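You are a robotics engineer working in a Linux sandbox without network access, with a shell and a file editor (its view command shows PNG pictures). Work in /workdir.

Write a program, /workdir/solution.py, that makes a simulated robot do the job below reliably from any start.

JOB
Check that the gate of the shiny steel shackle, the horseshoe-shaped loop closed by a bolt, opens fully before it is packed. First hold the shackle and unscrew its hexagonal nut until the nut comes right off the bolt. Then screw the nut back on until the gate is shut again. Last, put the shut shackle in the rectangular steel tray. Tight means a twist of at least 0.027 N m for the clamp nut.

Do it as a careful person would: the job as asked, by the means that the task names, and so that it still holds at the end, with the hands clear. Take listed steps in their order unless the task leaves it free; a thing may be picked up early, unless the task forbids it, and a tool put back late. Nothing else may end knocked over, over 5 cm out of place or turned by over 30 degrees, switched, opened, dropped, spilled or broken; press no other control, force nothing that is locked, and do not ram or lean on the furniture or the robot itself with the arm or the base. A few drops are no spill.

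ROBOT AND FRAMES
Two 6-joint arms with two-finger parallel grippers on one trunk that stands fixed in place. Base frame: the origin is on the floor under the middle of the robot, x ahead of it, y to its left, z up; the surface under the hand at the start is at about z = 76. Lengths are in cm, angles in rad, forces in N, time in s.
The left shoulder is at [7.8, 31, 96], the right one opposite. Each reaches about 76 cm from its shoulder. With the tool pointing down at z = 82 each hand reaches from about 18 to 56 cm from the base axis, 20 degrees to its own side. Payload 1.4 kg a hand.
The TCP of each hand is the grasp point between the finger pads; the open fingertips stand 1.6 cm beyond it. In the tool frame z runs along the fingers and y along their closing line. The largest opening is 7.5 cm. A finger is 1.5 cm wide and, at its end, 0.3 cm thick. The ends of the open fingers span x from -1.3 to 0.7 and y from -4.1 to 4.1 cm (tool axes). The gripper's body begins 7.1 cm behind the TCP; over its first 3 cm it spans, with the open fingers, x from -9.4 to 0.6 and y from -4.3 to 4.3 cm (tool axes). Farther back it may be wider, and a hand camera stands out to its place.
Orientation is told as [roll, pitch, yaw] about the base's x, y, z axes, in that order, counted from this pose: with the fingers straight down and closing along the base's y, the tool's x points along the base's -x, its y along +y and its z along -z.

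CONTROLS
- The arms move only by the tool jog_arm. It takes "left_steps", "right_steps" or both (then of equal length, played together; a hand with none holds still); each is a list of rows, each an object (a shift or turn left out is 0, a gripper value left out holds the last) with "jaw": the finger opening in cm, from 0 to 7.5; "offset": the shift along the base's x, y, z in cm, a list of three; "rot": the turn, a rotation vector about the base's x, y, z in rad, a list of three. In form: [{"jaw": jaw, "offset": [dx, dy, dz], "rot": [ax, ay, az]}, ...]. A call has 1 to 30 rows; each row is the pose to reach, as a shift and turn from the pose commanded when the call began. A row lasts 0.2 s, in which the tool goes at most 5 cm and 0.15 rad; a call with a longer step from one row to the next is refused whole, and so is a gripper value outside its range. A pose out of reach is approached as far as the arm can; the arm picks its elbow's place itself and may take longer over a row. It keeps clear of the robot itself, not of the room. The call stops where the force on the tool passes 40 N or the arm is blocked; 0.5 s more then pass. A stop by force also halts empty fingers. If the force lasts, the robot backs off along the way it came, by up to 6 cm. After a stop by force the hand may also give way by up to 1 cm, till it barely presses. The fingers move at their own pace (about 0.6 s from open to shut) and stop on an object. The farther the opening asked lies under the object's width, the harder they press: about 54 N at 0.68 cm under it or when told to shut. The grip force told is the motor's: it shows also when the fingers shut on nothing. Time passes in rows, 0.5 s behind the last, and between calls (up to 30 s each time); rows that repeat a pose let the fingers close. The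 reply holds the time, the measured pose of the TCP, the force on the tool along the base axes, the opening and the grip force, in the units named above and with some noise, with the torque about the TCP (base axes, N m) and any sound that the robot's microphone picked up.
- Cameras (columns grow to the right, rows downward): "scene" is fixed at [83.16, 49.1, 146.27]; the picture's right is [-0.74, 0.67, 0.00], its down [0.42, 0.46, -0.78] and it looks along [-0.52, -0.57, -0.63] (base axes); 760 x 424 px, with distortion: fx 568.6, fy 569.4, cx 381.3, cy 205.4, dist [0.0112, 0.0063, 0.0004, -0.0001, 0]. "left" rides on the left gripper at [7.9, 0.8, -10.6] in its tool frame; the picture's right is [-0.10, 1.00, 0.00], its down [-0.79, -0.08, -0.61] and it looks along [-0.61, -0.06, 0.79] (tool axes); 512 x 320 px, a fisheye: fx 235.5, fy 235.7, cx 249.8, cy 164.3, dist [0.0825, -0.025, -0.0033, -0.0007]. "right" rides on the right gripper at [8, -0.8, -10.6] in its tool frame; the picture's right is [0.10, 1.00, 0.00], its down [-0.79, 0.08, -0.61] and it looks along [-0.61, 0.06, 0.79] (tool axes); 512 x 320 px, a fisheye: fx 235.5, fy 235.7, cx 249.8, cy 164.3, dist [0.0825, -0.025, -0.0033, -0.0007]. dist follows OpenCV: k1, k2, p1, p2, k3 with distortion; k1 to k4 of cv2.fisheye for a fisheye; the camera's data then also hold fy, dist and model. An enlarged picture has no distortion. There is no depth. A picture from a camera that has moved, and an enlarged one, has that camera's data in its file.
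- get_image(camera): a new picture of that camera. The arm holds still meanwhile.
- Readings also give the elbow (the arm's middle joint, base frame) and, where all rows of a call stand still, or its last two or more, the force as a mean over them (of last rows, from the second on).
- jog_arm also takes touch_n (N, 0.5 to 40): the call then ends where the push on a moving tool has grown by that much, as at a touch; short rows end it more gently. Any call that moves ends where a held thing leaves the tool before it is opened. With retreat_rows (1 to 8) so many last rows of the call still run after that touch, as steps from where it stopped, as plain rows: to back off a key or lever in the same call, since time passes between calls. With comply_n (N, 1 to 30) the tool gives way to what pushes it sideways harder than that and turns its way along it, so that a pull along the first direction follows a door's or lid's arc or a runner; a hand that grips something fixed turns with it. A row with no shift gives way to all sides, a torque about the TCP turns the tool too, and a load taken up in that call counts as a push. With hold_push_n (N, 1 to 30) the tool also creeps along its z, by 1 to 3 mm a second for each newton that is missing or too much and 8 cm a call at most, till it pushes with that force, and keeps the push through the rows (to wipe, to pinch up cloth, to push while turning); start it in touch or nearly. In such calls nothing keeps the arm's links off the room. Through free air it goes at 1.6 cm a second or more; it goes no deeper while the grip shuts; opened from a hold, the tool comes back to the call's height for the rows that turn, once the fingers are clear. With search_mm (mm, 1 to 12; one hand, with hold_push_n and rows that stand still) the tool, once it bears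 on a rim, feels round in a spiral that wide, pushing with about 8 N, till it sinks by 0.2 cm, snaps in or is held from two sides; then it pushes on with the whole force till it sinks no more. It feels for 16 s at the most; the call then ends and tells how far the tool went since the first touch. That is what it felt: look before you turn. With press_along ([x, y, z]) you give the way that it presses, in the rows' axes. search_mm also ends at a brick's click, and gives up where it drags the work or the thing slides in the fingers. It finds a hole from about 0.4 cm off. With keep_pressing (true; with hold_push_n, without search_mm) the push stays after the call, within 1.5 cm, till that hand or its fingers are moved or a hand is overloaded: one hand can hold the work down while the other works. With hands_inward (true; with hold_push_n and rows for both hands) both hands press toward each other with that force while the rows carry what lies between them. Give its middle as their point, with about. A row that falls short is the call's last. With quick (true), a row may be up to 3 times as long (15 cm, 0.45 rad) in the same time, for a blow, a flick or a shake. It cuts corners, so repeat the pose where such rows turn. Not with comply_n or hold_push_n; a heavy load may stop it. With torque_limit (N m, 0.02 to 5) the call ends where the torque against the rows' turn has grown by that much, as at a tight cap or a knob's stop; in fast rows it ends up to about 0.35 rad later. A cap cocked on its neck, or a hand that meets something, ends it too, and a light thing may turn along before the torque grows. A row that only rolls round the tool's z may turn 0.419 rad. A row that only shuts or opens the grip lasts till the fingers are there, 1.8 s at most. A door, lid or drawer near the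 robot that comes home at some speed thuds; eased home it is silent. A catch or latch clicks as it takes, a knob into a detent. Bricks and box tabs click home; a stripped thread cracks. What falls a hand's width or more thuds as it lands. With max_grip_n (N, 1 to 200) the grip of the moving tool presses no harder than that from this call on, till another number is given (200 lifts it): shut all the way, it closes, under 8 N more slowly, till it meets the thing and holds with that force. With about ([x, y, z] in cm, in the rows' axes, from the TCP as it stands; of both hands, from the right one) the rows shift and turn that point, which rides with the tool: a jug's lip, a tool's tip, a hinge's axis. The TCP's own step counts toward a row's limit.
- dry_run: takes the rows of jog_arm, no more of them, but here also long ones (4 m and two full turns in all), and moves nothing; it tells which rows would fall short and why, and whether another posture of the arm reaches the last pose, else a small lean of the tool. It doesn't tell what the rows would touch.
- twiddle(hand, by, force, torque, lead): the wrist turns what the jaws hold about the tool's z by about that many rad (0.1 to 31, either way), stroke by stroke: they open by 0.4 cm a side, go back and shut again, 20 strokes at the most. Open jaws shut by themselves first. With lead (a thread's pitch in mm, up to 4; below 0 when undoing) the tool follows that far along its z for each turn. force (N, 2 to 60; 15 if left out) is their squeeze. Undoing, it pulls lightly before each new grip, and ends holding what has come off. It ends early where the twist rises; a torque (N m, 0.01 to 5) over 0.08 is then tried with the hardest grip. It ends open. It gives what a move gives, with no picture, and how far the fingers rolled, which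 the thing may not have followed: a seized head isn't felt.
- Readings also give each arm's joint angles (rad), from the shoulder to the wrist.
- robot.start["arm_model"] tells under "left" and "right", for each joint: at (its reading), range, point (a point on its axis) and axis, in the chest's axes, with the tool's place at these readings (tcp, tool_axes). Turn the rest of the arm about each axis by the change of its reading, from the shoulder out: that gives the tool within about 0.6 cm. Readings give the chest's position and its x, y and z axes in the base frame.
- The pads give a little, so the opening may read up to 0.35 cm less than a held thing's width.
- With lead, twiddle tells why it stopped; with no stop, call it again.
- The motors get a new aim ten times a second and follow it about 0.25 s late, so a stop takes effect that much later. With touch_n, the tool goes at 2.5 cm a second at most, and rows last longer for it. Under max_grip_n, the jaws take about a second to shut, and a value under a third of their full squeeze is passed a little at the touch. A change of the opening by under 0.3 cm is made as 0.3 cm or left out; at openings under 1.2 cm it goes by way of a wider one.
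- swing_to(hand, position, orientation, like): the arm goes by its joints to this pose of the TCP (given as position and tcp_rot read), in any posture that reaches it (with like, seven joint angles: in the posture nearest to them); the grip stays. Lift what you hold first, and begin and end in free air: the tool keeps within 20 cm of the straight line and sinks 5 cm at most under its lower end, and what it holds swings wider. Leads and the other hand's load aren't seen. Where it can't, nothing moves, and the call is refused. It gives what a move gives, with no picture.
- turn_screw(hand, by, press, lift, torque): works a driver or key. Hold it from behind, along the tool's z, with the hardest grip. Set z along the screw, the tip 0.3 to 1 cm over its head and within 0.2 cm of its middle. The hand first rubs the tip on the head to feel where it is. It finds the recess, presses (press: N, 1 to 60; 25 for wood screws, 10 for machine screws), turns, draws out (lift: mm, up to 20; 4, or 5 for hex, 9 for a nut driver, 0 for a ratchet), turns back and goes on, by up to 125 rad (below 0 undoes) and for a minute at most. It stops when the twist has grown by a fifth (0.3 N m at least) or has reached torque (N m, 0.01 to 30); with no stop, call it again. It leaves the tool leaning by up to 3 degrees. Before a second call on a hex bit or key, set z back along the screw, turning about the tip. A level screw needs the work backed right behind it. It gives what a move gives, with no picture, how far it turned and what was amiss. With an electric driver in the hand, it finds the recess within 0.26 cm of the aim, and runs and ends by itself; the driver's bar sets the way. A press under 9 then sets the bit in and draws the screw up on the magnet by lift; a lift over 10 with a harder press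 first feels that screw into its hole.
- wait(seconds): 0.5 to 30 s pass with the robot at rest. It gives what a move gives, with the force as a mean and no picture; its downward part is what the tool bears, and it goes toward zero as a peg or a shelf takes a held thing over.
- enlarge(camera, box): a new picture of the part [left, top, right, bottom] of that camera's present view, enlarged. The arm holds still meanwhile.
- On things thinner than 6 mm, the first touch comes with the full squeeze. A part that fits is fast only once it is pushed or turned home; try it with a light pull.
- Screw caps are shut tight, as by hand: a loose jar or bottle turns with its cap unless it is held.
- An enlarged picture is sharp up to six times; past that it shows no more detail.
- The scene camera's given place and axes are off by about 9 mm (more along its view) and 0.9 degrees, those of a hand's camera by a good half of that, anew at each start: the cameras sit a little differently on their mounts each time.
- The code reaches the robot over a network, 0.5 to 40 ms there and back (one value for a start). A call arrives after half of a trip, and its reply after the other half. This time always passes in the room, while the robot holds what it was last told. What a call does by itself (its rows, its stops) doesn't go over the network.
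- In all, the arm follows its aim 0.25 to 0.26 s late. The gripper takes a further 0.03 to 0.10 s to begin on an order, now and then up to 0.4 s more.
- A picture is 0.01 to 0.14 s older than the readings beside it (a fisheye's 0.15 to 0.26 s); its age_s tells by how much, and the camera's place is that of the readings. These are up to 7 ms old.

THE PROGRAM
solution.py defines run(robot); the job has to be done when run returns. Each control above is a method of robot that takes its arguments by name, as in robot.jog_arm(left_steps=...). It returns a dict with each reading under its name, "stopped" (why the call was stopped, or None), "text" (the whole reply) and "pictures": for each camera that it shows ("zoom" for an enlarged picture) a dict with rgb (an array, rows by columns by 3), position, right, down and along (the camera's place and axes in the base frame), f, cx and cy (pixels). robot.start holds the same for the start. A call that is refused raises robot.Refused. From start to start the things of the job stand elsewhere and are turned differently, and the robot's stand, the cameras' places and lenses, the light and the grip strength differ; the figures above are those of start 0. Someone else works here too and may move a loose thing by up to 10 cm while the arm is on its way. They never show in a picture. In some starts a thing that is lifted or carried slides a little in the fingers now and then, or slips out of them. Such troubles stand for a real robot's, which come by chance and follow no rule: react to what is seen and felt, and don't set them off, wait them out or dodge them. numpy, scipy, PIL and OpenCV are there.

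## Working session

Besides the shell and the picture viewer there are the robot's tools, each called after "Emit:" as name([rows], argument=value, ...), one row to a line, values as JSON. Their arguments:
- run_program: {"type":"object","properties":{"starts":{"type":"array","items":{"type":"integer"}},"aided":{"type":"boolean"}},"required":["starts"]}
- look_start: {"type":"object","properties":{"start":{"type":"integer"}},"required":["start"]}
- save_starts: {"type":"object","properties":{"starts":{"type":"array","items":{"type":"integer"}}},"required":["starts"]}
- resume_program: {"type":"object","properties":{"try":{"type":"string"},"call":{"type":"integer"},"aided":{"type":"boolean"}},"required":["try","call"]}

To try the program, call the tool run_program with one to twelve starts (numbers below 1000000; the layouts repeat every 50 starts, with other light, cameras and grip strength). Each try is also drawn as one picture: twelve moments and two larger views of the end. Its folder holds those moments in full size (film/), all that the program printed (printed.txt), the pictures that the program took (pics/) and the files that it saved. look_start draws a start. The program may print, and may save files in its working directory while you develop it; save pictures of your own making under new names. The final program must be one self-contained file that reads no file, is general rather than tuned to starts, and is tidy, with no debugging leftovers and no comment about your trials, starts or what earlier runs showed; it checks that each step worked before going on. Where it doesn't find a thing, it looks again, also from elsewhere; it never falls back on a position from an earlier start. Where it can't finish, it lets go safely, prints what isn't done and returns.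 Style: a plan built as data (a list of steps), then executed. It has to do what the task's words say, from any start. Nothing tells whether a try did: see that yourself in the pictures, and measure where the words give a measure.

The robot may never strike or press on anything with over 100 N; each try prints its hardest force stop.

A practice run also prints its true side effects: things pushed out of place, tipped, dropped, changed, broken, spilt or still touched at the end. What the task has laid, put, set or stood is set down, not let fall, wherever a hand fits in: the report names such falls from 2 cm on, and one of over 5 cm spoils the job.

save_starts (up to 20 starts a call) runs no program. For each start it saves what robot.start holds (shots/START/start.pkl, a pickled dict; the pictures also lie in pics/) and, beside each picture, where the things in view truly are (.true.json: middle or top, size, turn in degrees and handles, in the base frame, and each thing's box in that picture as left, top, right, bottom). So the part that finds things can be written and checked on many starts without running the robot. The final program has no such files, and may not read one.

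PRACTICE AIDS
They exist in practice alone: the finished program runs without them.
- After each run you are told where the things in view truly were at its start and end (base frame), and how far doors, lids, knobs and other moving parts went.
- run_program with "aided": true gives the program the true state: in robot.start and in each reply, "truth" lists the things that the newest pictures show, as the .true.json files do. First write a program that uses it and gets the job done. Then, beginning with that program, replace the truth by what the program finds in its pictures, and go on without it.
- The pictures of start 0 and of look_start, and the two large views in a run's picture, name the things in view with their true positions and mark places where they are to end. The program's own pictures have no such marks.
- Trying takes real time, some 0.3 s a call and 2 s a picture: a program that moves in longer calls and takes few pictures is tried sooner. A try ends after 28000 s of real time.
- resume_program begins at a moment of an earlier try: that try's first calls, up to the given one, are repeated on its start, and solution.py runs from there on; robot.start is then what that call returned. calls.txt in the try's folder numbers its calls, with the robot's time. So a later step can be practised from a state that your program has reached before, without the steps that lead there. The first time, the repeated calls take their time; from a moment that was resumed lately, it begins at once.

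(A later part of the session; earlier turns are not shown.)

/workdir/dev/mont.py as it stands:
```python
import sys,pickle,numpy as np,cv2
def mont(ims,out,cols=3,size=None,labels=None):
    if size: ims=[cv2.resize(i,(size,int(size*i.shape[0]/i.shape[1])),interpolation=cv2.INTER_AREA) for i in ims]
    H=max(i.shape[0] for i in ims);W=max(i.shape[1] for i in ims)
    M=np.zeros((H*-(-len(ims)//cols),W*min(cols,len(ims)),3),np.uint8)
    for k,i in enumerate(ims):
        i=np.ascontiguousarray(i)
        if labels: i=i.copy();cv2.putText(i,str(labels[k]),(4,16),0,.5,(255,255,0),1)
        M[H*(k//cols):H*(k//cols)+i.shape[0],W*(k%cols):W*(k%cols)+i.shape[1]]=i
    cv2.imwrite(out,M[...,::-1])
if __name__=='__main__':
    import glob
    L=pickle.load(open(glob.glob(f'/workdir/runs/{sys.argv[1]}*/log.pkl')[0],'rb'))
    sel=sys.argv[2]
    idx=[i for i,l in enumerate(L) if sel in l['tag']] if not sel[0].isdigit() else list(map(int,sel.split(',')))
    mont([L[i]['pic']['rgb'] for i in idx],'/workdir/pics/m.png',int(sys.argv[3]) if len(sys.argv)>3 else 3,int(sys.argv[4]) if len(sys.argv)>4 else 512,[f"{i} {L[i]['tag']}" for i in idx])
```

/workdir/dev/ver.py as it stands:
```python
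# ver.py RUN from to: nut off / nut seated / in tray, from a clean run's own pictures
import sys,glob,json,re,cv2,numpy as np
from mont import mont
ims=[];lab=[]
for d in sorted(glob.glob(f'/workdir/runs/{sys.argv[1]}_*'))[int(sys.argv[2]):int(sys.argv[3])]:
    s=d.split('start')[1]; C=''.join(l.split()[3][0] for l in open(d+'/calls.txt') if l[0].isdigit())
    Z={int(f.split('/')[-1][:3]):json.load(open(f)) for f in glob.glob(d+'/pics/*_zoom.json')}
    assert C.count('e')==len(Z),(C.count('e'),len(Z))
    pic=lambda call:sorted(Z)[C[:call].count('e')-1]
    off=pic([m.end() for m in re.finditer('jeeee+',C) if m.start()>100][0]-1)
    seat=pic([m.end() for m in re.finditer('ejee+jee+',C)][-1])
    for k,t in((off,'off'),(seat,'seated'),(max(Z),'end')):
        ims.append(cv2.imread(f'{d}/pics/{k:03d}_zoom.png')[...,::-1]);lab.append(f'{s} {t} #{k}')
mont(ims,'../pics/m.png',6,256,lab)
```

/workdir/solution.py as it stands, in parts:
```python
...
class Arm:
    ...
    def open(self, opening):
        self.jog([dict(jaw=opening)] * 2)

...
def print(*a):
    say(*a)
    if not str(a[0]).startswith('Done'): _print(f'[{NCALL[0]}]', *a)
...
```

View /workdir/pics/m.png

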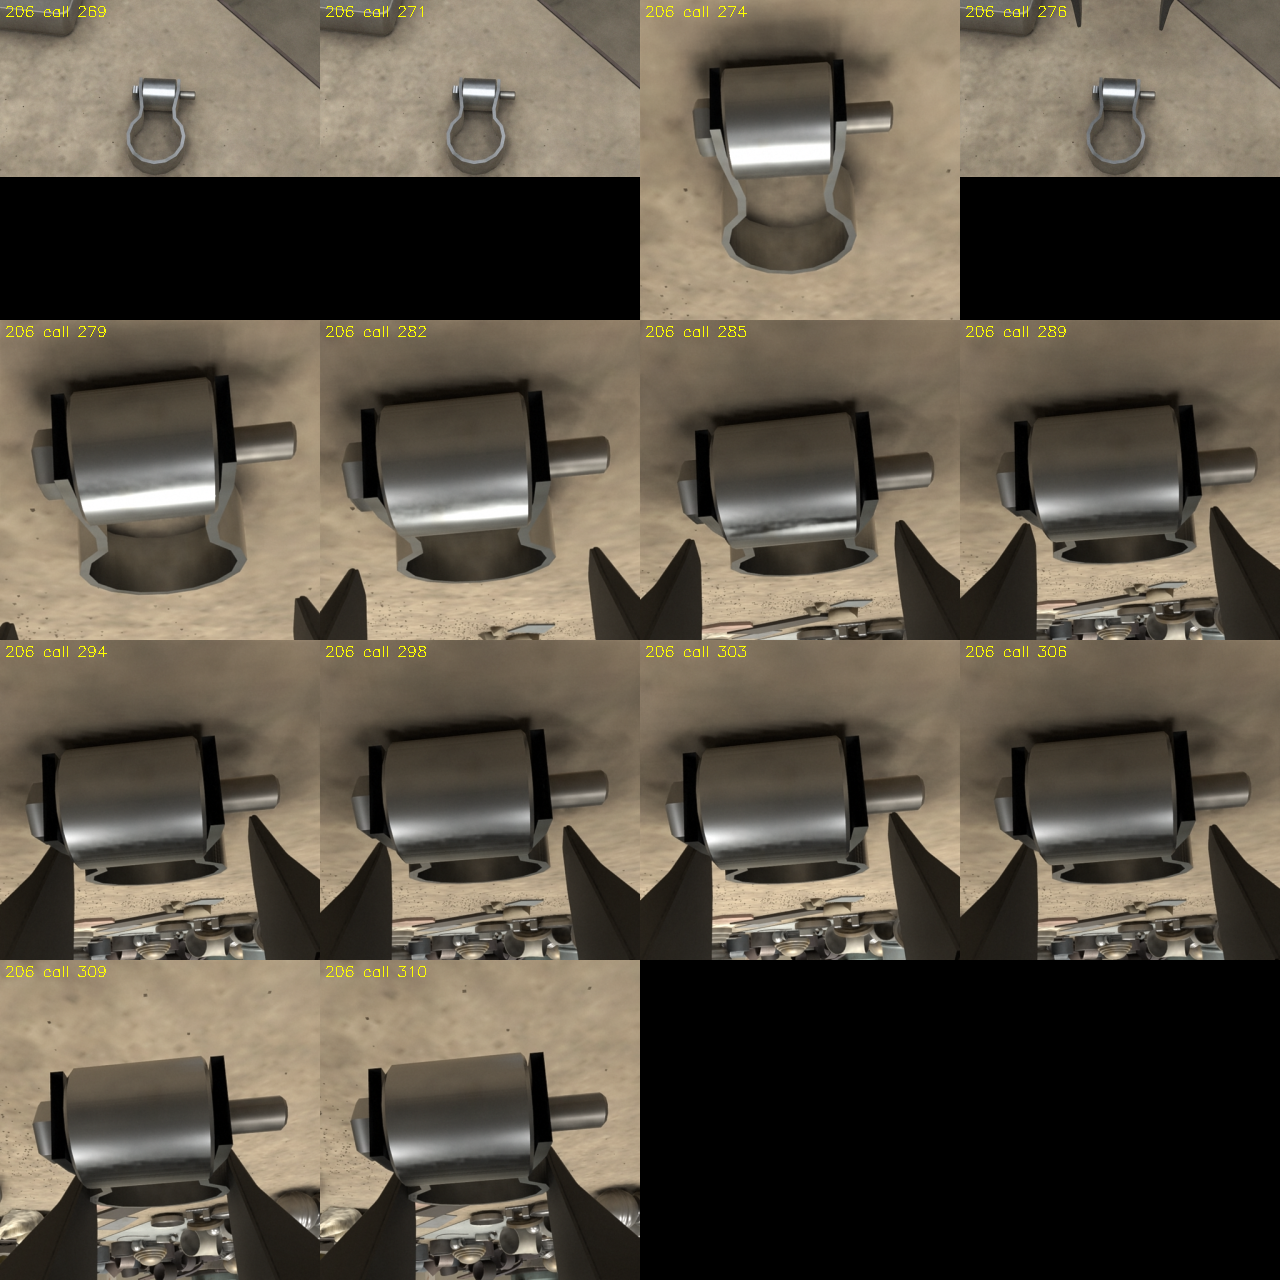

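```bash
cd /workdir; cat src/[1-9]_*.py > solution.py; python3 -m py_compile solution.py && echo ok; awk 'length>120' solution.py; python3 - <<'E'
import ast,re,collections
s=open('/workdir/solution.py').read(); t=ast.parse(s)
names=set()
for n in ast.walk(t):
    if isinstance(n,(ast.FunctionDef,ast.ClassDef)): names.add(n.name)
    if isinstance(n,(ast.Import,ast.ImportFrom)): names|={a.asname or a.name for a in n.names}
    if isinstance(n,ast.Name) and isinstance(n.ctx,ast.Store): names.add(n.id)
    if isinstance(n,ast.Attribute) and isinstance(n.ctx,ast.Store): names.add(n.attr)
c=collections.Counter(re.findall(r'\w+',s))
print('used once:',[n for n in names if c[n]<2])
E
grep -n -i -E "open\(['\"]|pickle|truth|imwrite|debug|trial|start [0-9]|earlier run" solution.py; grep -n "print(" solution.py; wc -l solution.py; cp solution.py /tmp/solution_062.py; rm -rf /tmp/src_062; cp -r src /tmp/src_062; ls runs | sed 's/.*start//' | sort -n | uniq | tail -5; md5sum solution.py
```

```text
ok
used once: ['run']
1422:            print(f"Not done: {'; '.join(step.name for step in due)}.")
1427:            print(f'Done: {step.name}.')
1429:            print(f'Could not {step.name}: {setback}.')
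1432 solution.py
293
343
493
543
593
f27c4d9eb89f988b093333567781e593  solution.py
```

Emit:
run_program(starts=[1002,1007,1011,1016,1020,1025,1029,1034,1038,1043,1044,1048])

```text
start 1002: the program ran to its end; ended at 660 s after 441 calls; force stops 0; side effects: none; picture: runs/062_start1002/film.png
truly, at the start (base frame, cm): gate clamp middle [57.1, 2.6, 77.4], turned 0.0 degrees; steel tray middle [40.0, -14.9, 78.0], turned -113.0 degrees; clamp nut middle [53.8, 0.4, 77.6], turned 0.0 degrees; rusty plate middle [46.9, -44.4, 76.1], turned -135.0 degrees; scrap plate middle [53.3, -38.0, 76.1], turned -135.0 degrees; angle iron middle [59.4, -32.4, 77.7], turned 126.0 degrees; stone chip middle [63.0, -30.4, 76.8], turned -104.0 degrees
truly, at the end (base frame, cm): gate clamp middle [41.4, -13.7, 77.8], turned -58.0 degrees; steel tray middle [40.0, -14.9, 78.0], turned -113.0 degrees; rusty plate middle [46.9, -44.4, 76.1], turned -135.0 degrees; scrap plate middle [53.3, -38.0, 76.1], turned -135.0 degrees; cement flake middle [50.6, -54.7, 76.2], turned -16.0 degrees; clamp nut middle [37.8, -12.1, 78.0], turned -58.0 degrees; angle iron middle [59.4, -32.4, 77.7], turned 126.0 degrees; cement flake middle [58.4, -51.3, 76.2], turned -32.0 degrees; cement flake middle [59.8, -49.2, 76.1], turned -5.0 degrees; cement flake middle [56.1, -56.7, 76.2], turned 3.0 degrees; cement flake middle [63.1, -41.9, 76.2], turned -46.0 degrees; cement flake middle [54.3, -59.9, 76.1], turned 26.0 degrees; stone chip middle [63.0, -30.4, 76.8], turned -104.0 degrees; cement flake middle [61.4, -51.2, 76.2], turned -115.0 degrees; wire end middle [59.9, -54.8, 76.1], turned -92.0 degrees; stone chip middle [64.1, -46.7, 76.4], turned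 -112.0 degrees
Done: find the tray.
Done: find the shackle.
Done: find how the hand cameras sit.
Done: take hold of the shackle.
Done: bring the free hand to the nut.
Done: unscrew the nut.
Done: take the nut right off the bolt.
Done: start the nut on the thread again.
Done: screw the nut down.
Done: tighten the nut.
Done: take the free hand away.
Done: have it in a hand that reaches the tray.
Done: lay the shackle in the tray.
Done: see that it lies in the tray.

start 1007: the program ran to its end; ended at 667 s after 469 calls; force stops 0; side effects: none; picture: runs/062_start1007/film.png
truly, at the start (base frame, cm): gate clamp middle [53.5, 6.1, 77.4], turned 0.0 degrees; steel tray middle [35.4, -13.1, 78.0], turned -84.0 degrees; rusty plate middle [43.4, -40.9, 76.1], turned -135.0 degrees; clamp nut middle [50.2, 3.9, 77.6], turned 0.0 degrees; scrap plate middle [49.8, -34.4, 76.1], turned -135.0 degrees; angle iron middle [55.9, -28.8, 77.7], turned 126.0 degrees; stone chip middle [59.4, -26.8, 76.8], turned -104.0 degrees; stone chip middle [61.0, -23.5, 76.7], turned -78.0 degrees; stone chip middle [62.0, -29.8, 76.5], turned -125.0 degrees; stone chip middle [63.7, -23.8, 76.4], turned -62.0 degrees; stone chip middle [63.9, -27.3, 76.3], turned -29.0 degrees; cement flake middle [59.6, -38.4, 76.2], turned -46.0 degrees; stone chip middle [65.0, -31.7, 76.4], turned -41.0 degrees; stone chip middle [67.3, -18.6, 76.3], turned -170.0 degrees
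truly, at the end (base frame, cm): gate clamp middle [36.0, -14.0, 77.8], turned -59.0 degrees; steel tray middle [35.4, -13.1, 78.0], turned -84.0 degrees; rusty plate middle [43.4, -40.9, 76.1], turned -135.0 degrees; scrap plate middle [49.8, -34.4, 76.1], turned -135.0 degrees; angle iron middle [55.9, -28.8, 77.7], turned 126.0 degrees; clamp nut middle [32.4, -12.3, 78.0], turned -59.0 degrees; cement flake middle [54.9, -47.8, 76.2], turned -32.0 degrees; cement flake middle [56.2, -45.6, 76.1], turned -5.0 degrees; cement flake middle [52.6, -53.2, 76.2], turned 3.0 degrees; cement flake middle [50.8, -56.4, 76.1], turned 26.0 degrees; cement flake middle [59.6, -38.4, 76.2], turned -46.0 degrees; stone chip middle [60.6, -43.2, 76.4], turned -112.0 degrees; stone chip middle [59.4, -26.8, 76.8], turned -104.0 degrees; cement flake middle [56.7, -54.5, 76.2], turned -10.0 degrees; stone chip middle [62.0, -29.8, 76.5], turned -125.0 degrees; cement flake middle [60.7, -49.9, 76.2], turned -57.0 degrees
Done: find the tray.
Done: find the shackle.
Done: find how the hand cameras sit.
Done: take hold of the shackle.
Done: bring the free hand to the nut.
Done: unscrew the nut.
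Done: take the nut right off the bolt.
Done: start the nut on the thread again.
Done: screw the nut down.
Done: tighten the nut.
Done: take the free hand away.
Done: have it in a hand that reaches the tray.
Done: lay the shackle in the tray.
Done: see that it lies in the tray.

start 1011: the program ran to its end; ended at 694 s after 463 calls; force stops 0; side effects: none; picture: runs/062_start1011/film.png
truly, at the start (base frame, cm): gate clamp middle [64.1, 9.7, 77.4], turned 0.0 degrees; steel tray middle [45.6, -8.8, 78.0], turned 107.0 degrees; rusty plate middle [54.0, -37.3, 76.1], turned -135.0 degrees; scrap plate middle [60.4, -30.9, 76.1], turned -135.0 degrees; angle iron middle [66.5, -25.3, 77.7], turned 126.0 degrees
truly, at the end (base frame, cm): gate clamp middle [47.2, -9.8, 77.8], turned -47.0 degrees; steel tray middle [45.6, -8.8, 78.0], turned 107.0 degrees; rusty plate middle [54.0, -37.3, 76.1], turned -135.0 degrees; polish tin middle [29.0, -62.9, 77.4], turned -135.0 degrees; scrap plate middle [60.4, -30.9, 76.1], turned -135.0 degrees; clamp nut middle [43.3, -8.9, 78.0], turned -47.0 degrees; wax tin middle [35.7, -71.1, 77.7], turned -135.0 degrees; cement flake middle [65.5, -44.2, 76.2], turned -32.0 degrees; gear wheel middle [56.0, -65.9, 80.0], turned -135.0 degrees; angle iron middle [66.5, -25.3, 77.7], turned 126.0 degrees; stone chip middle [71.2, -39.6, 76.4], turned -112.0 degrees
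Done: find the tray.
Done: find the shackle.
Done: find how the hand cameras sit.
Done: take hold of the shackle.
Done: bring the free hand to the nut.
Done: unscrew the nut.
Done: take the nut right off the bolt.
Done: start the nut on the thread again.
Done: screw the nut down.
Done: tighten the nut.
Done: take the free hand away.
Done: have it in a hand that reaches the tray.
Done: lay the shackle in the tray.
Done: see that it lies in the tray.

start 1016: the program ran to its end; ended at 693 s after 460 calls; force stops 0; side effects: none; picture: runs/062_start1016/film.png
truly, at the start (base frame, cm): gate clamp middle [50.0, 9.6, 77.4], turned 0.0 degrees; steel tray middle [25.6, -12.0, 78.0], turned 58.0 degrees; rusty plate middle [39.8, -37.3, 76.1], turned -135.0 degrees; scrap plate middle [46.2, -30.9, 76.1], turned -135.0 degrees; cement flake middle [43.5, -47.7, 76.2], turned -16.0 degrees; angle iron middle [52.3, -25.3, 77.7], turned 126.0 degrees; cement flake middle [51.3, -44.2, 76.2], turned -32.0 degrees; cement flake middle [49.1, -49.6, 76.2], turned 3.0 degrees; clamp nut middle [46.7, 7.4, 77.6], turned 0.0 degrees; stone chip middle [55.9, -23.3, 76.8], turned -104.0 degrees; polish tin middle [14.8, -62.9, 77.4], turned -135.0 degrees; stone chip middle [57.0, -39.6, 76.4], turned -112.0 degrees; stone chip middle [57.5, -20.0, 76.7], turned -78.0 degrees; stone chip middle [60.7, -40.1, 76.4], turned -36.0 degrees; gear wheel middle [41.8, -65.9, 80.0], turned -135.0 degrees; square bar middle [56.6, -57.4, 76.7], turned -135.0 degrees
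truly, at the end (base frame, cm): gate clamp middle [26.1, -12.0, 77.8], turned -72.0 degrees; steel tray middle [25.6, -12.0, 78.0], turned 58.0 degrees; rusty plate middle [39.8, -37.3, 76.1], turned -135.0 degrees; cement flake middle [43.5, -47.7, 76.2], turned -16.0 degrees; scrap plate middle [46.2, -30.9, 76.1], turned -135.0 degrees; cement flake middle [49.1, -49.6, 76.2], turned 3.0 degrees; angle iron middle [52.3, -25.3, 77.7], turned 126.0 degrees; cement flake middle [53.2, -51.0, 76.2], turned -10.0 degrees; stone chip middle [57.0, -39.6, 76.4], turned -112.0 degrees; gear wheel middle [41.8, -65.9, 80.0], turned -135.0 degrees; stone chip middle [55.9, -23.3, 76.8], turned -104.0 degrees; stone chip middle [60.7, -40.1, 76.4], turned -36.0 degrees; stone chip middle [61.4, -34.3, 76.4], turned -121.0 degrees; clamp nut middle [23.0, -9.5, 78.0], turned -73.0 degrees; polish tin middle [14.8, -62.9, 77.4], turned -135.0 degrees; square bar middle [56.6, -57.4, 76.7], turned -135.0 degrees
truly, parts that move: pliers handle turns from 0 (shut) to 32 (open) degrees: 0 at the start, 0 to 0 on the way, 0 at the end
Done: find the tray.
Done: find the shackle.
Done: find how the hand cameras sit.
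Done: take hold of the shackle.
Done: bring the free hand to the nut.
Done: unscrew the nut.
Done: take the nut right off the bolt.
Done: start the nut on the thread again.
Done: screw the nut down.
Done: tighten the nut.
Done: take the free hand away.
Done: have it in a hand that reaches the tray.
Done: lay the shackle in the tray.
Done: see that it lies in the tray.

start 1020: the program ran to its end; ended at 697 s after 474 calls; force stops 0; side effects: none; picture: runs/062_start1020/film.png
truly, at the start (base frame, cm): gate clamp middle [57.1, 9.6, 77.4], turned 0.0 degrees; steel tray middle [37.7, -6.6, 78.0], turned 32.0 degrees; clamp nut middle [53.8, 7.5, 77.6], turned 0.0 degrees; rusty plate middle [46.9, -37.3, 76.1], turned -135.0 degrees; scrap plate middle [53.3, -30.9, 76.1], turned -135.0 degrees; angle iron middle [59.4, -25.3, 77.7], turned 126.0 degrees; stone chip middle [63.0, -23.3, 76.8], turned -104.0 degrees; stone chip middle [64.6, -19.9, 76.7], turned -78.0 degrees; stone chip middle [67.2, -20.2, 76.4], turned -62.0 degrees; stone chip middle [65.5, -26.3, 76.5], turned -125.0 degrees; stone chip middle [67.4, -23.7, 76.3], turned -29.0 degrees
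truly, at the end (base frame, cm): gate clamp middle [37.6, -7.1, 77.8], turned -48.0 degrees; steel tray middle [37.7, -6.6, 78.0], turned 32.0 degrees; rusty plate middle [46.9, -37.3, 76.1], turned -135.0 degrees; scrap plate middle [53.3, -30.9, 76.1], turned -135.0 degrees; cement flake middle [56.2, -49.6, 76.2], turned 3.0 degrees; cement flake middle [54.3, -52.8, 76.1], turned 26.0 degrees; cement flake middle [58.4, -44.2, 76.2], turned -32.0 degrees; polish tin middle [21.9, -62.9, 77.4], turned -135.0 degrees; cement flake middle [59.8, -42.1, 76.1], turned -5.0 degrees; angle iron middle [59.4, -25.3, 77.7], turned 126.0 degrees; gear wheel middle [48.9, -65.9, 80.0], turned -135.0 degrees; cement flake middle [60.2, -51.0, 76.2], turned -10.0 degrees; cement flake middle [63.1, -34.9, 76.2], turned -46.0 degrees; clamp nut middle [33.8, -6.1, 78.0], turned -48.0 degrees; stone chip middle [64.1, -39.6, 76.4], turned -112.0 degrees; cement flake middle [62.8, -49.2, 76.2], turned -24.0 degrees
Done: find the tray.
Done: find the shackle.
Done: find how the hand cameras sit.
Done: take hold of the shackle.
Done: bring the free hand to the nut.
Done: unscrew the nut.
Done: take the nut right off the bolt.
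Done: start the nut on the thread again.
Done: screw the nut down.
Done: tighten the nut.
Done: take the free hand away.
Done: have it in a hand that reaches the tray.
Done: lay the shackle in the tray.
Done: see that it lies in the tray.

start 1025: the program ran to its end; ended at 666 s after 444 calls; force stops 0; side effects: none; picture: runs/062_start1025/film.png
truly, at the start (base frame, cm): gate clamp middle [60.6, 13.2, 77.4], turned 0.0 degrees; steel tray middle [42.6, -5.1, 78.0], turned -74.0 degrees; clamp nut middle [57.3, 11.0, 77.6], turned 0.0 degrees; rusty plate middle [50.4, -33.8, 76.1], turned -135.0 degrees
truly, at the end (base frame, cm): gate clamp middle [43.9, -4.8, 77.8], turned -46.0 degrees; steel tray middle [42.6, -5.1, 78.0], turned -74.0 degrees; rusty plate middle [50.4, -33.8, 76.1], turned -135.0 degrees; polish tin middle [25.5, -59.4, 77.4], turned -135.0 degrees; scrap plate middle [56.9, -27.4, 76.1], turned -135.0 degrees; cement flake middle [59.7, -46.1, 76.2], turned 3.0 degrees; wax tin middle [32.2, -67.5, 77.7], turned -135.0 degrees; gear wheel middle [52.4, -62.4, 80.0], turned -135.0 degrees; cement flake middle [61.9, -40.7, 76.2], turned -32.0 degrees; cement flake middle [63.3, -38.6, 76.1], turned -5.0 degrees; cement flake middle [63.8, -47.5, 76.2], turned -10.0 degrees; angle iron middle [62.9, -21.8, 77.7], turned 126.0 degrees; clamp nut middle [40.1, -4.0, 78.0], turned -46.0 degrees; cement flake middle [66.4, -45.7, 76.2], turned -24.0 degrees; cement flake middle [66.6, -31.3, 76.2], turned -46.0 degrees; stone chip middle [67.6, -36.1, 76.4], turned -112.0 degrees
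Done: find the tray.
Done: find the shackle.
Done: find how the hand cameras sit.
Done: take hold of the shackle.
Done: bring the free hand to the nut.
Done: unscrew the nut.
Done: take the nut right off the bolt.
Done: start the nut on the thread again.
Done: screw the nut down.
Done: tighten the nut.
Done: take the free hand away.
Done: have it in a hand that reaches the tray.
Done: lay the shackle in the tray.
Done: see that it lies in the tray.

start 1029: the program ran to its end; ended at 751 s after 531 calls; force stops 0; side effects: none; picture: runs/062_start1029/film.png
truly, at the start (base frame, cm): gate clamp middle [53.5, 17.1, 77.4], turned 45.0 degrees; steel tray middle [53.3, -14.9, 78.0], turned 147.0 degrees
truly, at the end (base frame, cm): gate clamp middle [50.5, -14.9, 77.8], turned -39.0 degrees; steel tray middle [53.3, -14.9, 78.0], turned 147.0 degrees; clamp nut middle [46.6, -14.5, 78.0], turned -39.0 degrees
Done: find the tray.
Done: find the shackle.
Done: find how the hand cameras sit.
Done: take hold of the shackle.
Done: bring the free hand to the nut.
Done: unscrew the nut.
Done: take the nut right off the bolt.
Done: start the nut on the thread again.
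Done: screw the nut down.
Done: tighten the nut.
Done: take the free hand away.
Done: have it in a hand that reaches the tray.
Done: lay the shackle in the tray.
Done: see that it lies in the tray.

start 1034: the program ran to its end; ended at 679 s after 464 calls; force stops 0; side effects: none; picture: runs/062_start1034/film.png
truly, at the start (base frame, cm): gate clamp middle [53.5, 6.1, 77.4], turned 0.0 degrees; steel tray middle [39.9, -13.4, 78.0], turned -155.0 degrees; rusty plate middle [43.4, -40.9, 76.1], turned -135.0 degrees; scrap plate middle [49.8, -34.5, 76.1], turned -135.0 degrees; angle iron middle [55.8, -28.9, 77.7], turned 126.0 degrees; stone chip middle [59.4, -26.9, 76.8], turned -104.0 degrees; stone chip middle [61.0, -23.5, 76.7], turned -78.0 degrees; clamp nut middle [50.2, 3.9, 77.6], turned 0.0 degrees; stone chip middle [61.9, -29.9, 76.5], turned -125.0 degrees; stone chip middle [63.7, -23.8, 76.4], turned -62.0 degrees; stone chip middle [63.9, -27.3, 76.3], turned -29.0 degrees; cement flake middle [59.6, -38.4, 76.2], turned -46.0 degrees; cement flake middle [47.0, -51.2, 76.2], turned -16.0 degrees; stone chip middle [65.0, -31.7, 76.4], turned -41.0 degrees; cement flake middle [56.2, -45.7, 76.1], turned -5.0 degrees; stone chip middle [66.9, -27.4, 76.3], turned -46.0 degrees
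truly, at the end (base frame, cm): gate clamp middle [40.7, -13.8, 77.8], turned -54.0 degrees; steel tray middle [39.9, -13.4, 78.0], turned -155.0 degrees; rusty plate middle [43.4, -40.9, 76.1], turned -135.0 degrees; scrap plate middle [49.8, -34.5, 76.1], turned -135.0 degrees; cement flake middle [47.0, -51.2, 76.2], turned -16.0 degrees; angle iron middle [55.8, -28.9, 77.7], turned 126.0 degrees; cement flake middle [54.9, -47.8, 76.2], turned -32.0 degrees; cement flake middle [56.2, -45.7, 76.1], turned -5.0 degrees; cement flake middle [52.6, -53.2, 76.2], turned 3.0 degrees; clamp nut middle [37.0, -12.4, 78.0], turned -54.0 degrees; cement flake middle [50.7, -56.4, 76.1], turned 26.0 degrees; cement flake middle [59.6, -38.4, 76.2], turned -46.0 degrees; stone chip middle [60.5, -43.2, 76.4], turned -112.0 degrees; stone chip middle [59.4, -26.9, 76.8], turned -104.0 degrees; cement flake middle [59.3, -52.8, 76.2], turned -24.0 degrees; stone chip middle [61.9, -29.9, 76.5], turned -125.0 degrees
Done: find the tray.
Done: find the shackle.
Done: find how the hand cameras sit.
Done: take hold of the shackle.
Done: bring the free hand to the nut.
Done: unscrew the nut.
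Done: take the nut right off the bolt.
Done: start the nut on the thread again.
Done: screw the nut down.
Done: tighten the nut.
Done: take the free hand away.
Done: have it in a hand that reaches the tray.
Done: lay the shackle in the tray.
Done: see that it lies in the tray.

start 1038: the program ran to its end; ended at 722 s after 504 calls; force stops 0; side effects: none; picture: runs/062_start1038/film.png
truly, at the start (base frame, cm): gate clamp middle [57.1, 16.7, 77.4], turned 0.0 degrees; steel tray middle [43.8, -7.2, 78.0], turned -133.0 degrees; clamp nut middle [53.8, 14.5, 77.6], turned 0.0 degrees; rusty plate middle [46.9, -30.2, 76.1], turned -135.0 degrees; scrap plate middle [53.3, -23.8, 76.1], turned -135.0 degrees; angle iron middle [59.4, -18.2, 77.7], turned 126.0 degrees; stone chip middle [63.0, -16.2, 76.8], turned -104.0 degrees
truly, at the end (base frame, cm): gate clamp middle [44.6, -6.2, 77.8], turned -39.0 degrees; steel tray middle [43.8, -7.2, 78.0], turned -133.0 degrees; rusty plate middle [46.9, -30.2, 76.1], turned -135.0 degrees; polish tin middle [21.9, -55.9, 77.4], turned -135.0 degrees; gear wheel middle [48.9, -58.8, 80.0], turned -135.0 degrees; cement flake middle [56.2, -42.6, 76.2], turned 3.0 degrees; wax tin middle [28.7, -64.0, 77.7], turned -135.0 degrees; cement flake middle [58.4, -37.2, 76.2], turned -32.0 degrees; scrap plate middle [53.3, -23.8, 76.1], turned -135.0 degrees; cement flake middle [59.8, -35.0, 76.1], turned -5.0 degrees; cement flake middle [60.2, -43.9, 76.2], turned -10.0 degrees; cement flake middle [62.8, -42.1, 76.2], turned -24.0 degrees; cement flake middle [64.2, -39.3, 76.2], turned -57.0 degrees; stone chip middle [64.1, -32.6, 76.4], turned -112.0 degrees; angle iron middle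 [59.4, -18.2, 77.7], turned 126.0 degrees; cement flake middle [63.1, -27.8, 76.2], turned -46.0 degrees
Done: find the tray.
Done: find the shackle.
Done: find how the hand cameras sit.
Done: take hold of the shackle.
Done: bring the free hand to the nut.
Done: unscrew the nut.
Done: take the nut right off the bolt.
Done: start the nut on the thread again.
Done: screw the nut down.
Done: tighten the nut.
Done: take the free hand away.
Done: have it in a hand that reaches the tray.
Done: lay the shackle in the tray.
Done: see that it lies in the tray.

start 1043: the program ran to its end; ended at 767 s after 512 calls; force stops 0; side effects: none; picture: runs/062_start1043/film.png
truly, at the start (base frame, cm): gate clamp middle [68.5, 12.1, 77.4], turned 45.0 degrees; steel tray middle [66.6, -11.6, 78.0], turned 93.0 degrees
truly, at the end (base frame, cm): gate clamp middle [67.2, -11.7, 77.8], turned 16.0 degrees; steel tray middle [66.6, -11.6, 78.0], turned 93.0 degrees
Done: find the tray.
Done: find the shackle.
Done: find how the hand cameras sit.
Done: take hold of the shackle.
Could not bring the free hand to the nut: the shackle has to be taken anew.
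Done: find the tray.
Done: find the shackle.
Done: take hold of the shackle.
Done: bring the free hand to the nut.
Done: unscrew the nut.
Done: take the nut right off the bolt.
Done: start the nut on the thread again.
Done: screw the nut down.
Done: tighten the nut.
Done: take the free hand away.
Done: have it in a hand that reaches the tray.
Done: lay the shackle in the tray.
Done: see that it lies in the tray.

start 1044: the program ran to its end; ended at 662 s after 470 calls; force stops 0; side effects: none; picture: runs/062_start1044/film.png
truly, at the start (base frame, cm): gate clamp middle [64.1, 9.7, 77.4], turned 0.0 degrees; steel tray middle [47.8, -5.6, 78.0], turned 147.0 degrees; rusty plate middle [54.0, -37.3, 76.1], turned -135.0 degrees; clamp nut middle [60.8, 7.5, 77.6], turned 0.0 degrees; scrap plate middle [60.4, -30.9, 76.1], turned -135.0 degrees; angle iron middle [66.5, -25.3, 77.7], turned 126.0 degrees
truly, at the end (base frame, cm): gate clamp middle [48.5, -5.1, 77.8], turned -37.0 degrees; steel tray middle [47.8, -5.6, 78.0], turned 147.0 degrees; rusty plate middle [54.0, -37.3, 76.1], turned -135.0 degrees; polish tin middle [29.0, -62.9, 77.4], turned -135.0 degrees; cement flake middle [57.6, -47.6, 76.2], turned -16.0 degrees; scrap plate middle [60.4, -30.9, 76.1], turned -135.0 degrees; wax tin middle [35.7, -71.1, 77.7], turned -135.0 degrees; cement flake middle [61.4, -52.8, 76.1], turned 26.0 degrees; cement flake middle [63.2, -49.6, 76.2], turned 3.0 degrees; cement flake middle [65.5, -44.2, 76.2], turned -32.0 degrees; gear wheel middle [56.0, -65.9, 80.0], turned -135.0 degrees; cement flake middle [66.8, -42.1, 76.1], turned -5.0 degrees; clamp nut middle [44.5, -4.8, 78.0], turned -37.0 degrees; angle iron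 middle [66.5, -25.3, 77.7], turned 126.0 degrees; cement flake middle [64.1, -53.6, 76.2], turned -102.0 degrees; wire end middle [67.0, -47.8, 76.1], turned -92.0 degrees
Done: find the tray.
Done: find the shackle.
Done: find how the hand cameras sit.
Done: take hold of the shackle.
Done: bring the free hand to the nut.
Done: unscrew the nut.
Done: take the nut right off the bolt.
Done: start the nut on the thread again.
Done: screw the nut down.
Done: tighten the nut.
Done: take the free hand away.
Done: have it in a hand that reaches the tray.
Done: lay the shackle in the tray.
Done: see that it lies in the tray.

start 1048: the program ran to its end; ended at 667 s after 458 calls; force stops 0; side effects: none; picture: runs/062_start1048/film.png
truly, at the start (base frame, cm): gate clamp middle [53.5, 6.1, 77.4], turned 0.0 degrees; steel tray middle [30.2, -18.6, 78.0], turned 104.0 degrees; clamp nut middle [50.2, 3.9, 77.6], turned 0.0 degrees; rusty plate middle [43.4, -40.9, 76.1], turned -135.0 degrees; scrap plate middle [49.8, -34.4, 76.1], turned -135.0 degrees; angle iron middle [55.9, -28.8, 77.7], turned 126.0 degrees; stone chip middle [59.4, -26.8, 76.8], turned -104.0 degrees; stone chip middle [61.0, -23.5, 76.7], turned -78.0 degrees; stone chip middle [62.0, -29.8, 76.5], turned -125.0 degrees; stone chip middle [67.3, -18.6, 76.3], turned -170.0 degrees
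truly, at the end (base frame, cm): gate clamp middle [31.6, -18.3, 77.8], turned -66.0 degrees; steel tray middle [30.2, -18.6, 78.0], turned 104.0 degrees; rusty plate middle [43.4, -40.9, 76.1], turned -135.0 degrees; scrap plate middle [49.8, -34.4, 76.1], turned -135.0 degrees; clamp nut middle [28.3, -16.1, 78.0], turned -66.0 degrees; angle iron middle [55.9, -28.8, 77.7], turned 126.0 degrees; stone chip middle [60.6, -43.2, 76.4], turned -112.0 degrees; stone chip middle [59.4, -26.8, 76.8], turned -104.0 degrees; stone chip middle [62.0, -29.8, 76.5], turned -125.0 degrees; stone chip middle [61.0, -23.5, 76.7], turned -78.0 degrees; polish tin middle [18.4, -66.5, 77.4], turned -135.0 degrees; stone chip middle [64.9, -37.8, 76.4], turned -121.0 degrees; stone chip middle [64.3, -43.6, 76.4], turned -36.0 degrees; gear wheel middle [45.3, -69.5, 80.0], turned -135.0 degrees; square bar middle [60.1, -61.0, 76.7], turned -135.0 degrees; wire offcut middle [58.1, -64.7, 77.6], turned -137.0 degrees
Done: find the tray.
Done: find the shackle.
Done: find how the hand cameras sit.
Done: take hold of the shackle.
Done: bring the free hand to the nut.
Done: unscrew the nut.
Done: take the nut right off the bolt.
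Done: start the nut on the thread again.
Done: screw the nut down.
Done: tighten the nut.
Done: take the free hand away.
Done: have it in a hand that reaches the tray.
Done: lay the shackle in the tray.
Done: see that it lies in the tray.
```

```bash
cd /workdir/dev; sed -n 1,3p ../runs/062_start1002/calls.txt | cut -c1-250; sed -n 385,441p ../runs/062_start1002/calls.txt | cut -c1-120 | head -30; python3 - <<'E'
import glob
for d in sorted(glob.glob('/workdir/runs/062_*')):
    C=''.join(l.split()[3][0] for l in open(d+'/calls.txt') if l[0].isdigit()); print(d[-4:],C[-110:])
E
```

```text
1 0.0 s get_image
2 0.5 s get_image
3 0.6 s enlarge
385 592.9 s enlarge
386 594.3 s jog_arm
387 595.1 s jog_arm
388 595.1 s enlarge
389 596.0 s jog_arm
390 596.7 s jog_arm
391 596.7 s enlarge
392 596.9 s enlarge
393 597.0 s enlarge
394 598.8 s jog_arm
395 605.6 s jog_arm
396 606.7 s jog_arm
397 608.1 s jog_arm
398 611.0 s jog_arm
399 611.8 s jog_arm
400 611.8 s enlarge
401 613.2 s jog_arm
402 614.0 s jog_arm
403 614.7 s jog_arm
404 615.6 s jog_arm
405 615.6 s enlarge
406 616.5 s jog_arm
407 616.5 s enlarge
408 616.6 s enlarge
409 616.7 s enlarge
410 618.5 s jog_arm
411 620.3 s jog_arm
412 620.3 s enlarge
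413 621.8 s jog_arm
414 622.9 s jog_arm
1002 ejjjjjejeeejjjjjejjjeeejjjjjjejejjeeejjjjjejeeejjjjjjejjejjeeejjjjjjejjjjejeeejjejjeejjegjegjjjjjjjjjjjjjjjgge
1007 ejjjjjejjejjjeeejjjjjjejjejeeejjjjjejjjejjeeejjjjjejjjjejeeejjjjjjejjejjjejeeejjejjeejjegjegjjjjjjjjjjjjjjjgge
1011 jejjejjeeejjjjjejeeejjjjjejjeeejjjjjejeeejjjjjejjejjjeeejjjjjjejejeeejjejjeejjjegjegjjjjjjjjjjjjjjjjgggeeeeege
1016 jjjejjeeejjjjjejjeeejjjjjejjejeeejjjjjejjeeejjjjjejjeeejjjjjejjjjeeejjjjjejjeeejjejjeejjegjegjjjjjjjjjjjjjjgge
1020 jjejjeeejjjjjejjeeejjjjjjejeeejjjjjejjeeejjjjjejjjjeeejjjjjejjjeeejjjjjejjeeejjejjeejjegjegjjjjjjjjjjjjjjjjgge
1025 eejjjjjejjjeeejjjjjejeeejjjjjejeeejjjjjejeeejjjjjejeeejjjjjejjeeejjjjjejjjjeeejjejjeejjegjegjjjjjjjjjjjjjjjgge
1029 jeeejjjjjjejjeeejjjjjjejjjejjjeeejjjjjjjejejjjjeeejjjjjjejjjejeeejjjjjjejeeejjejjeejjjegjegjjjjjjjjjjjjjjjjgge
1034 eeejjjjjejjeeejjjjjejeeejjjjjejjeeejjjjjejeeejjjjjejjjeeejjjjjejeeejjjjjejjeeejjejjeejjegjegjjjjjjjjjjjjjjjgge
1038 jeeejjjjjejjeeejjjjjejjeeejjjjjejjeeejjjjjejjjeeejjjjjjejjjjeeejjjjjjejjjjeeejjejjeejjegjeegjjjjjjjjjjjjjjjgge
1043 jejjeeejjjjjejjeeejjjjjejjejjejeeejjjjjejejjeeejjejjeejjejjjjejjjejjjejjejejejjejejjjeegjegjjjjjjjjjjjjjjjjgge
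1044 jjjjejjeeejjjjjejjejjjeeejjjjjejjeeejjjjjejeeejjjjjejjejjjeeejjjjjejjjejjjeeejjejjeejjjegjegjjjjjjjjjjjjjjjgge
1048 jjjjjejjjejeeejjjjjejeeejjjjjejjjeeejjjjjejjejjeeejjjjjjejjejejjeeejjjjjjejeeejjejjeejjegjegjjjjjjjjjjjjjjjgge
```

```bash
cd /workdir/dev; sed -i "s/'ejee+jee+'/'eeejjejjee+'/" ver.py; python3 ver.py 062 0 12; md5sum ../solution.py
```

```text
f27c4d9eb89f988b093333567781e593  ../solution.py
```

View /workdir/pics/m.png

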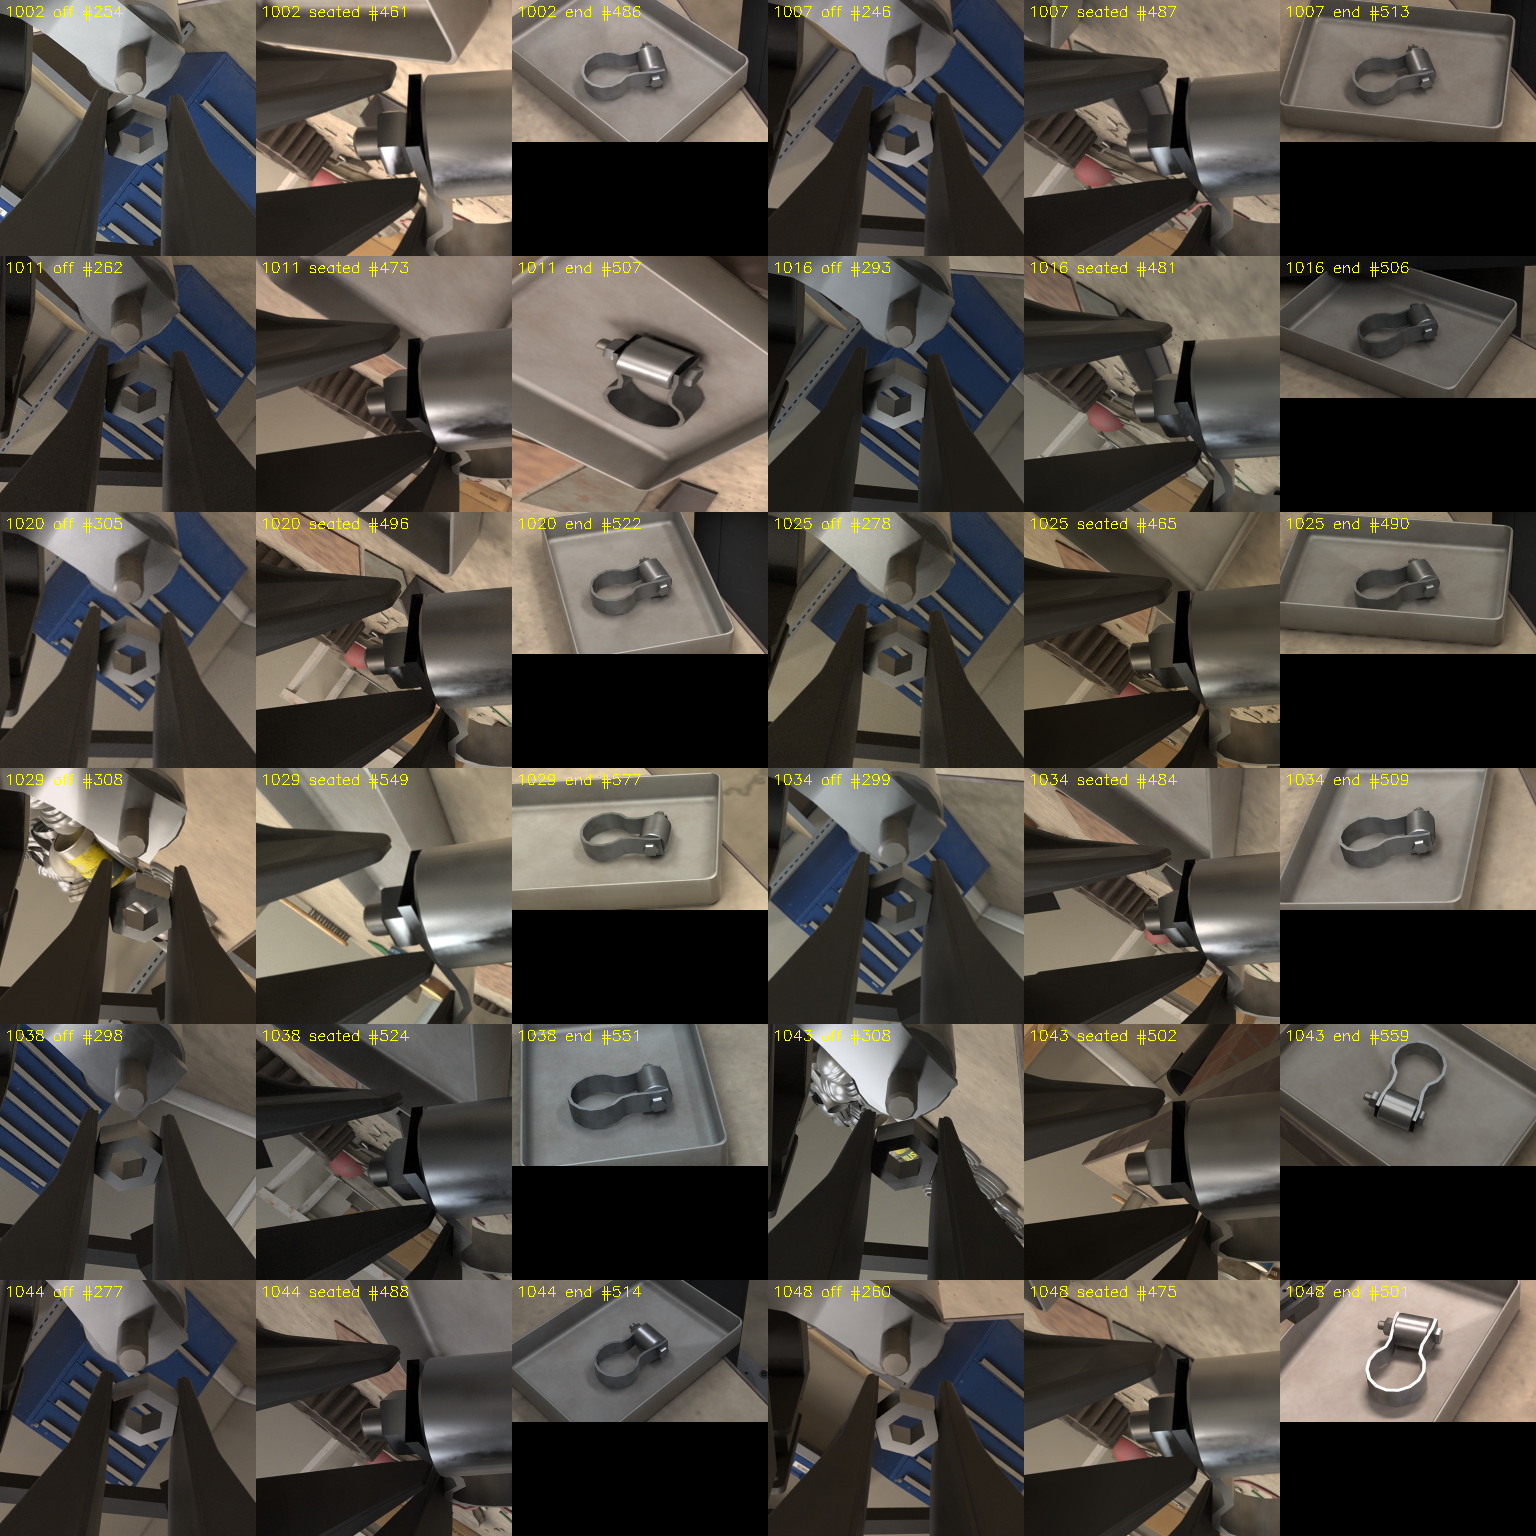

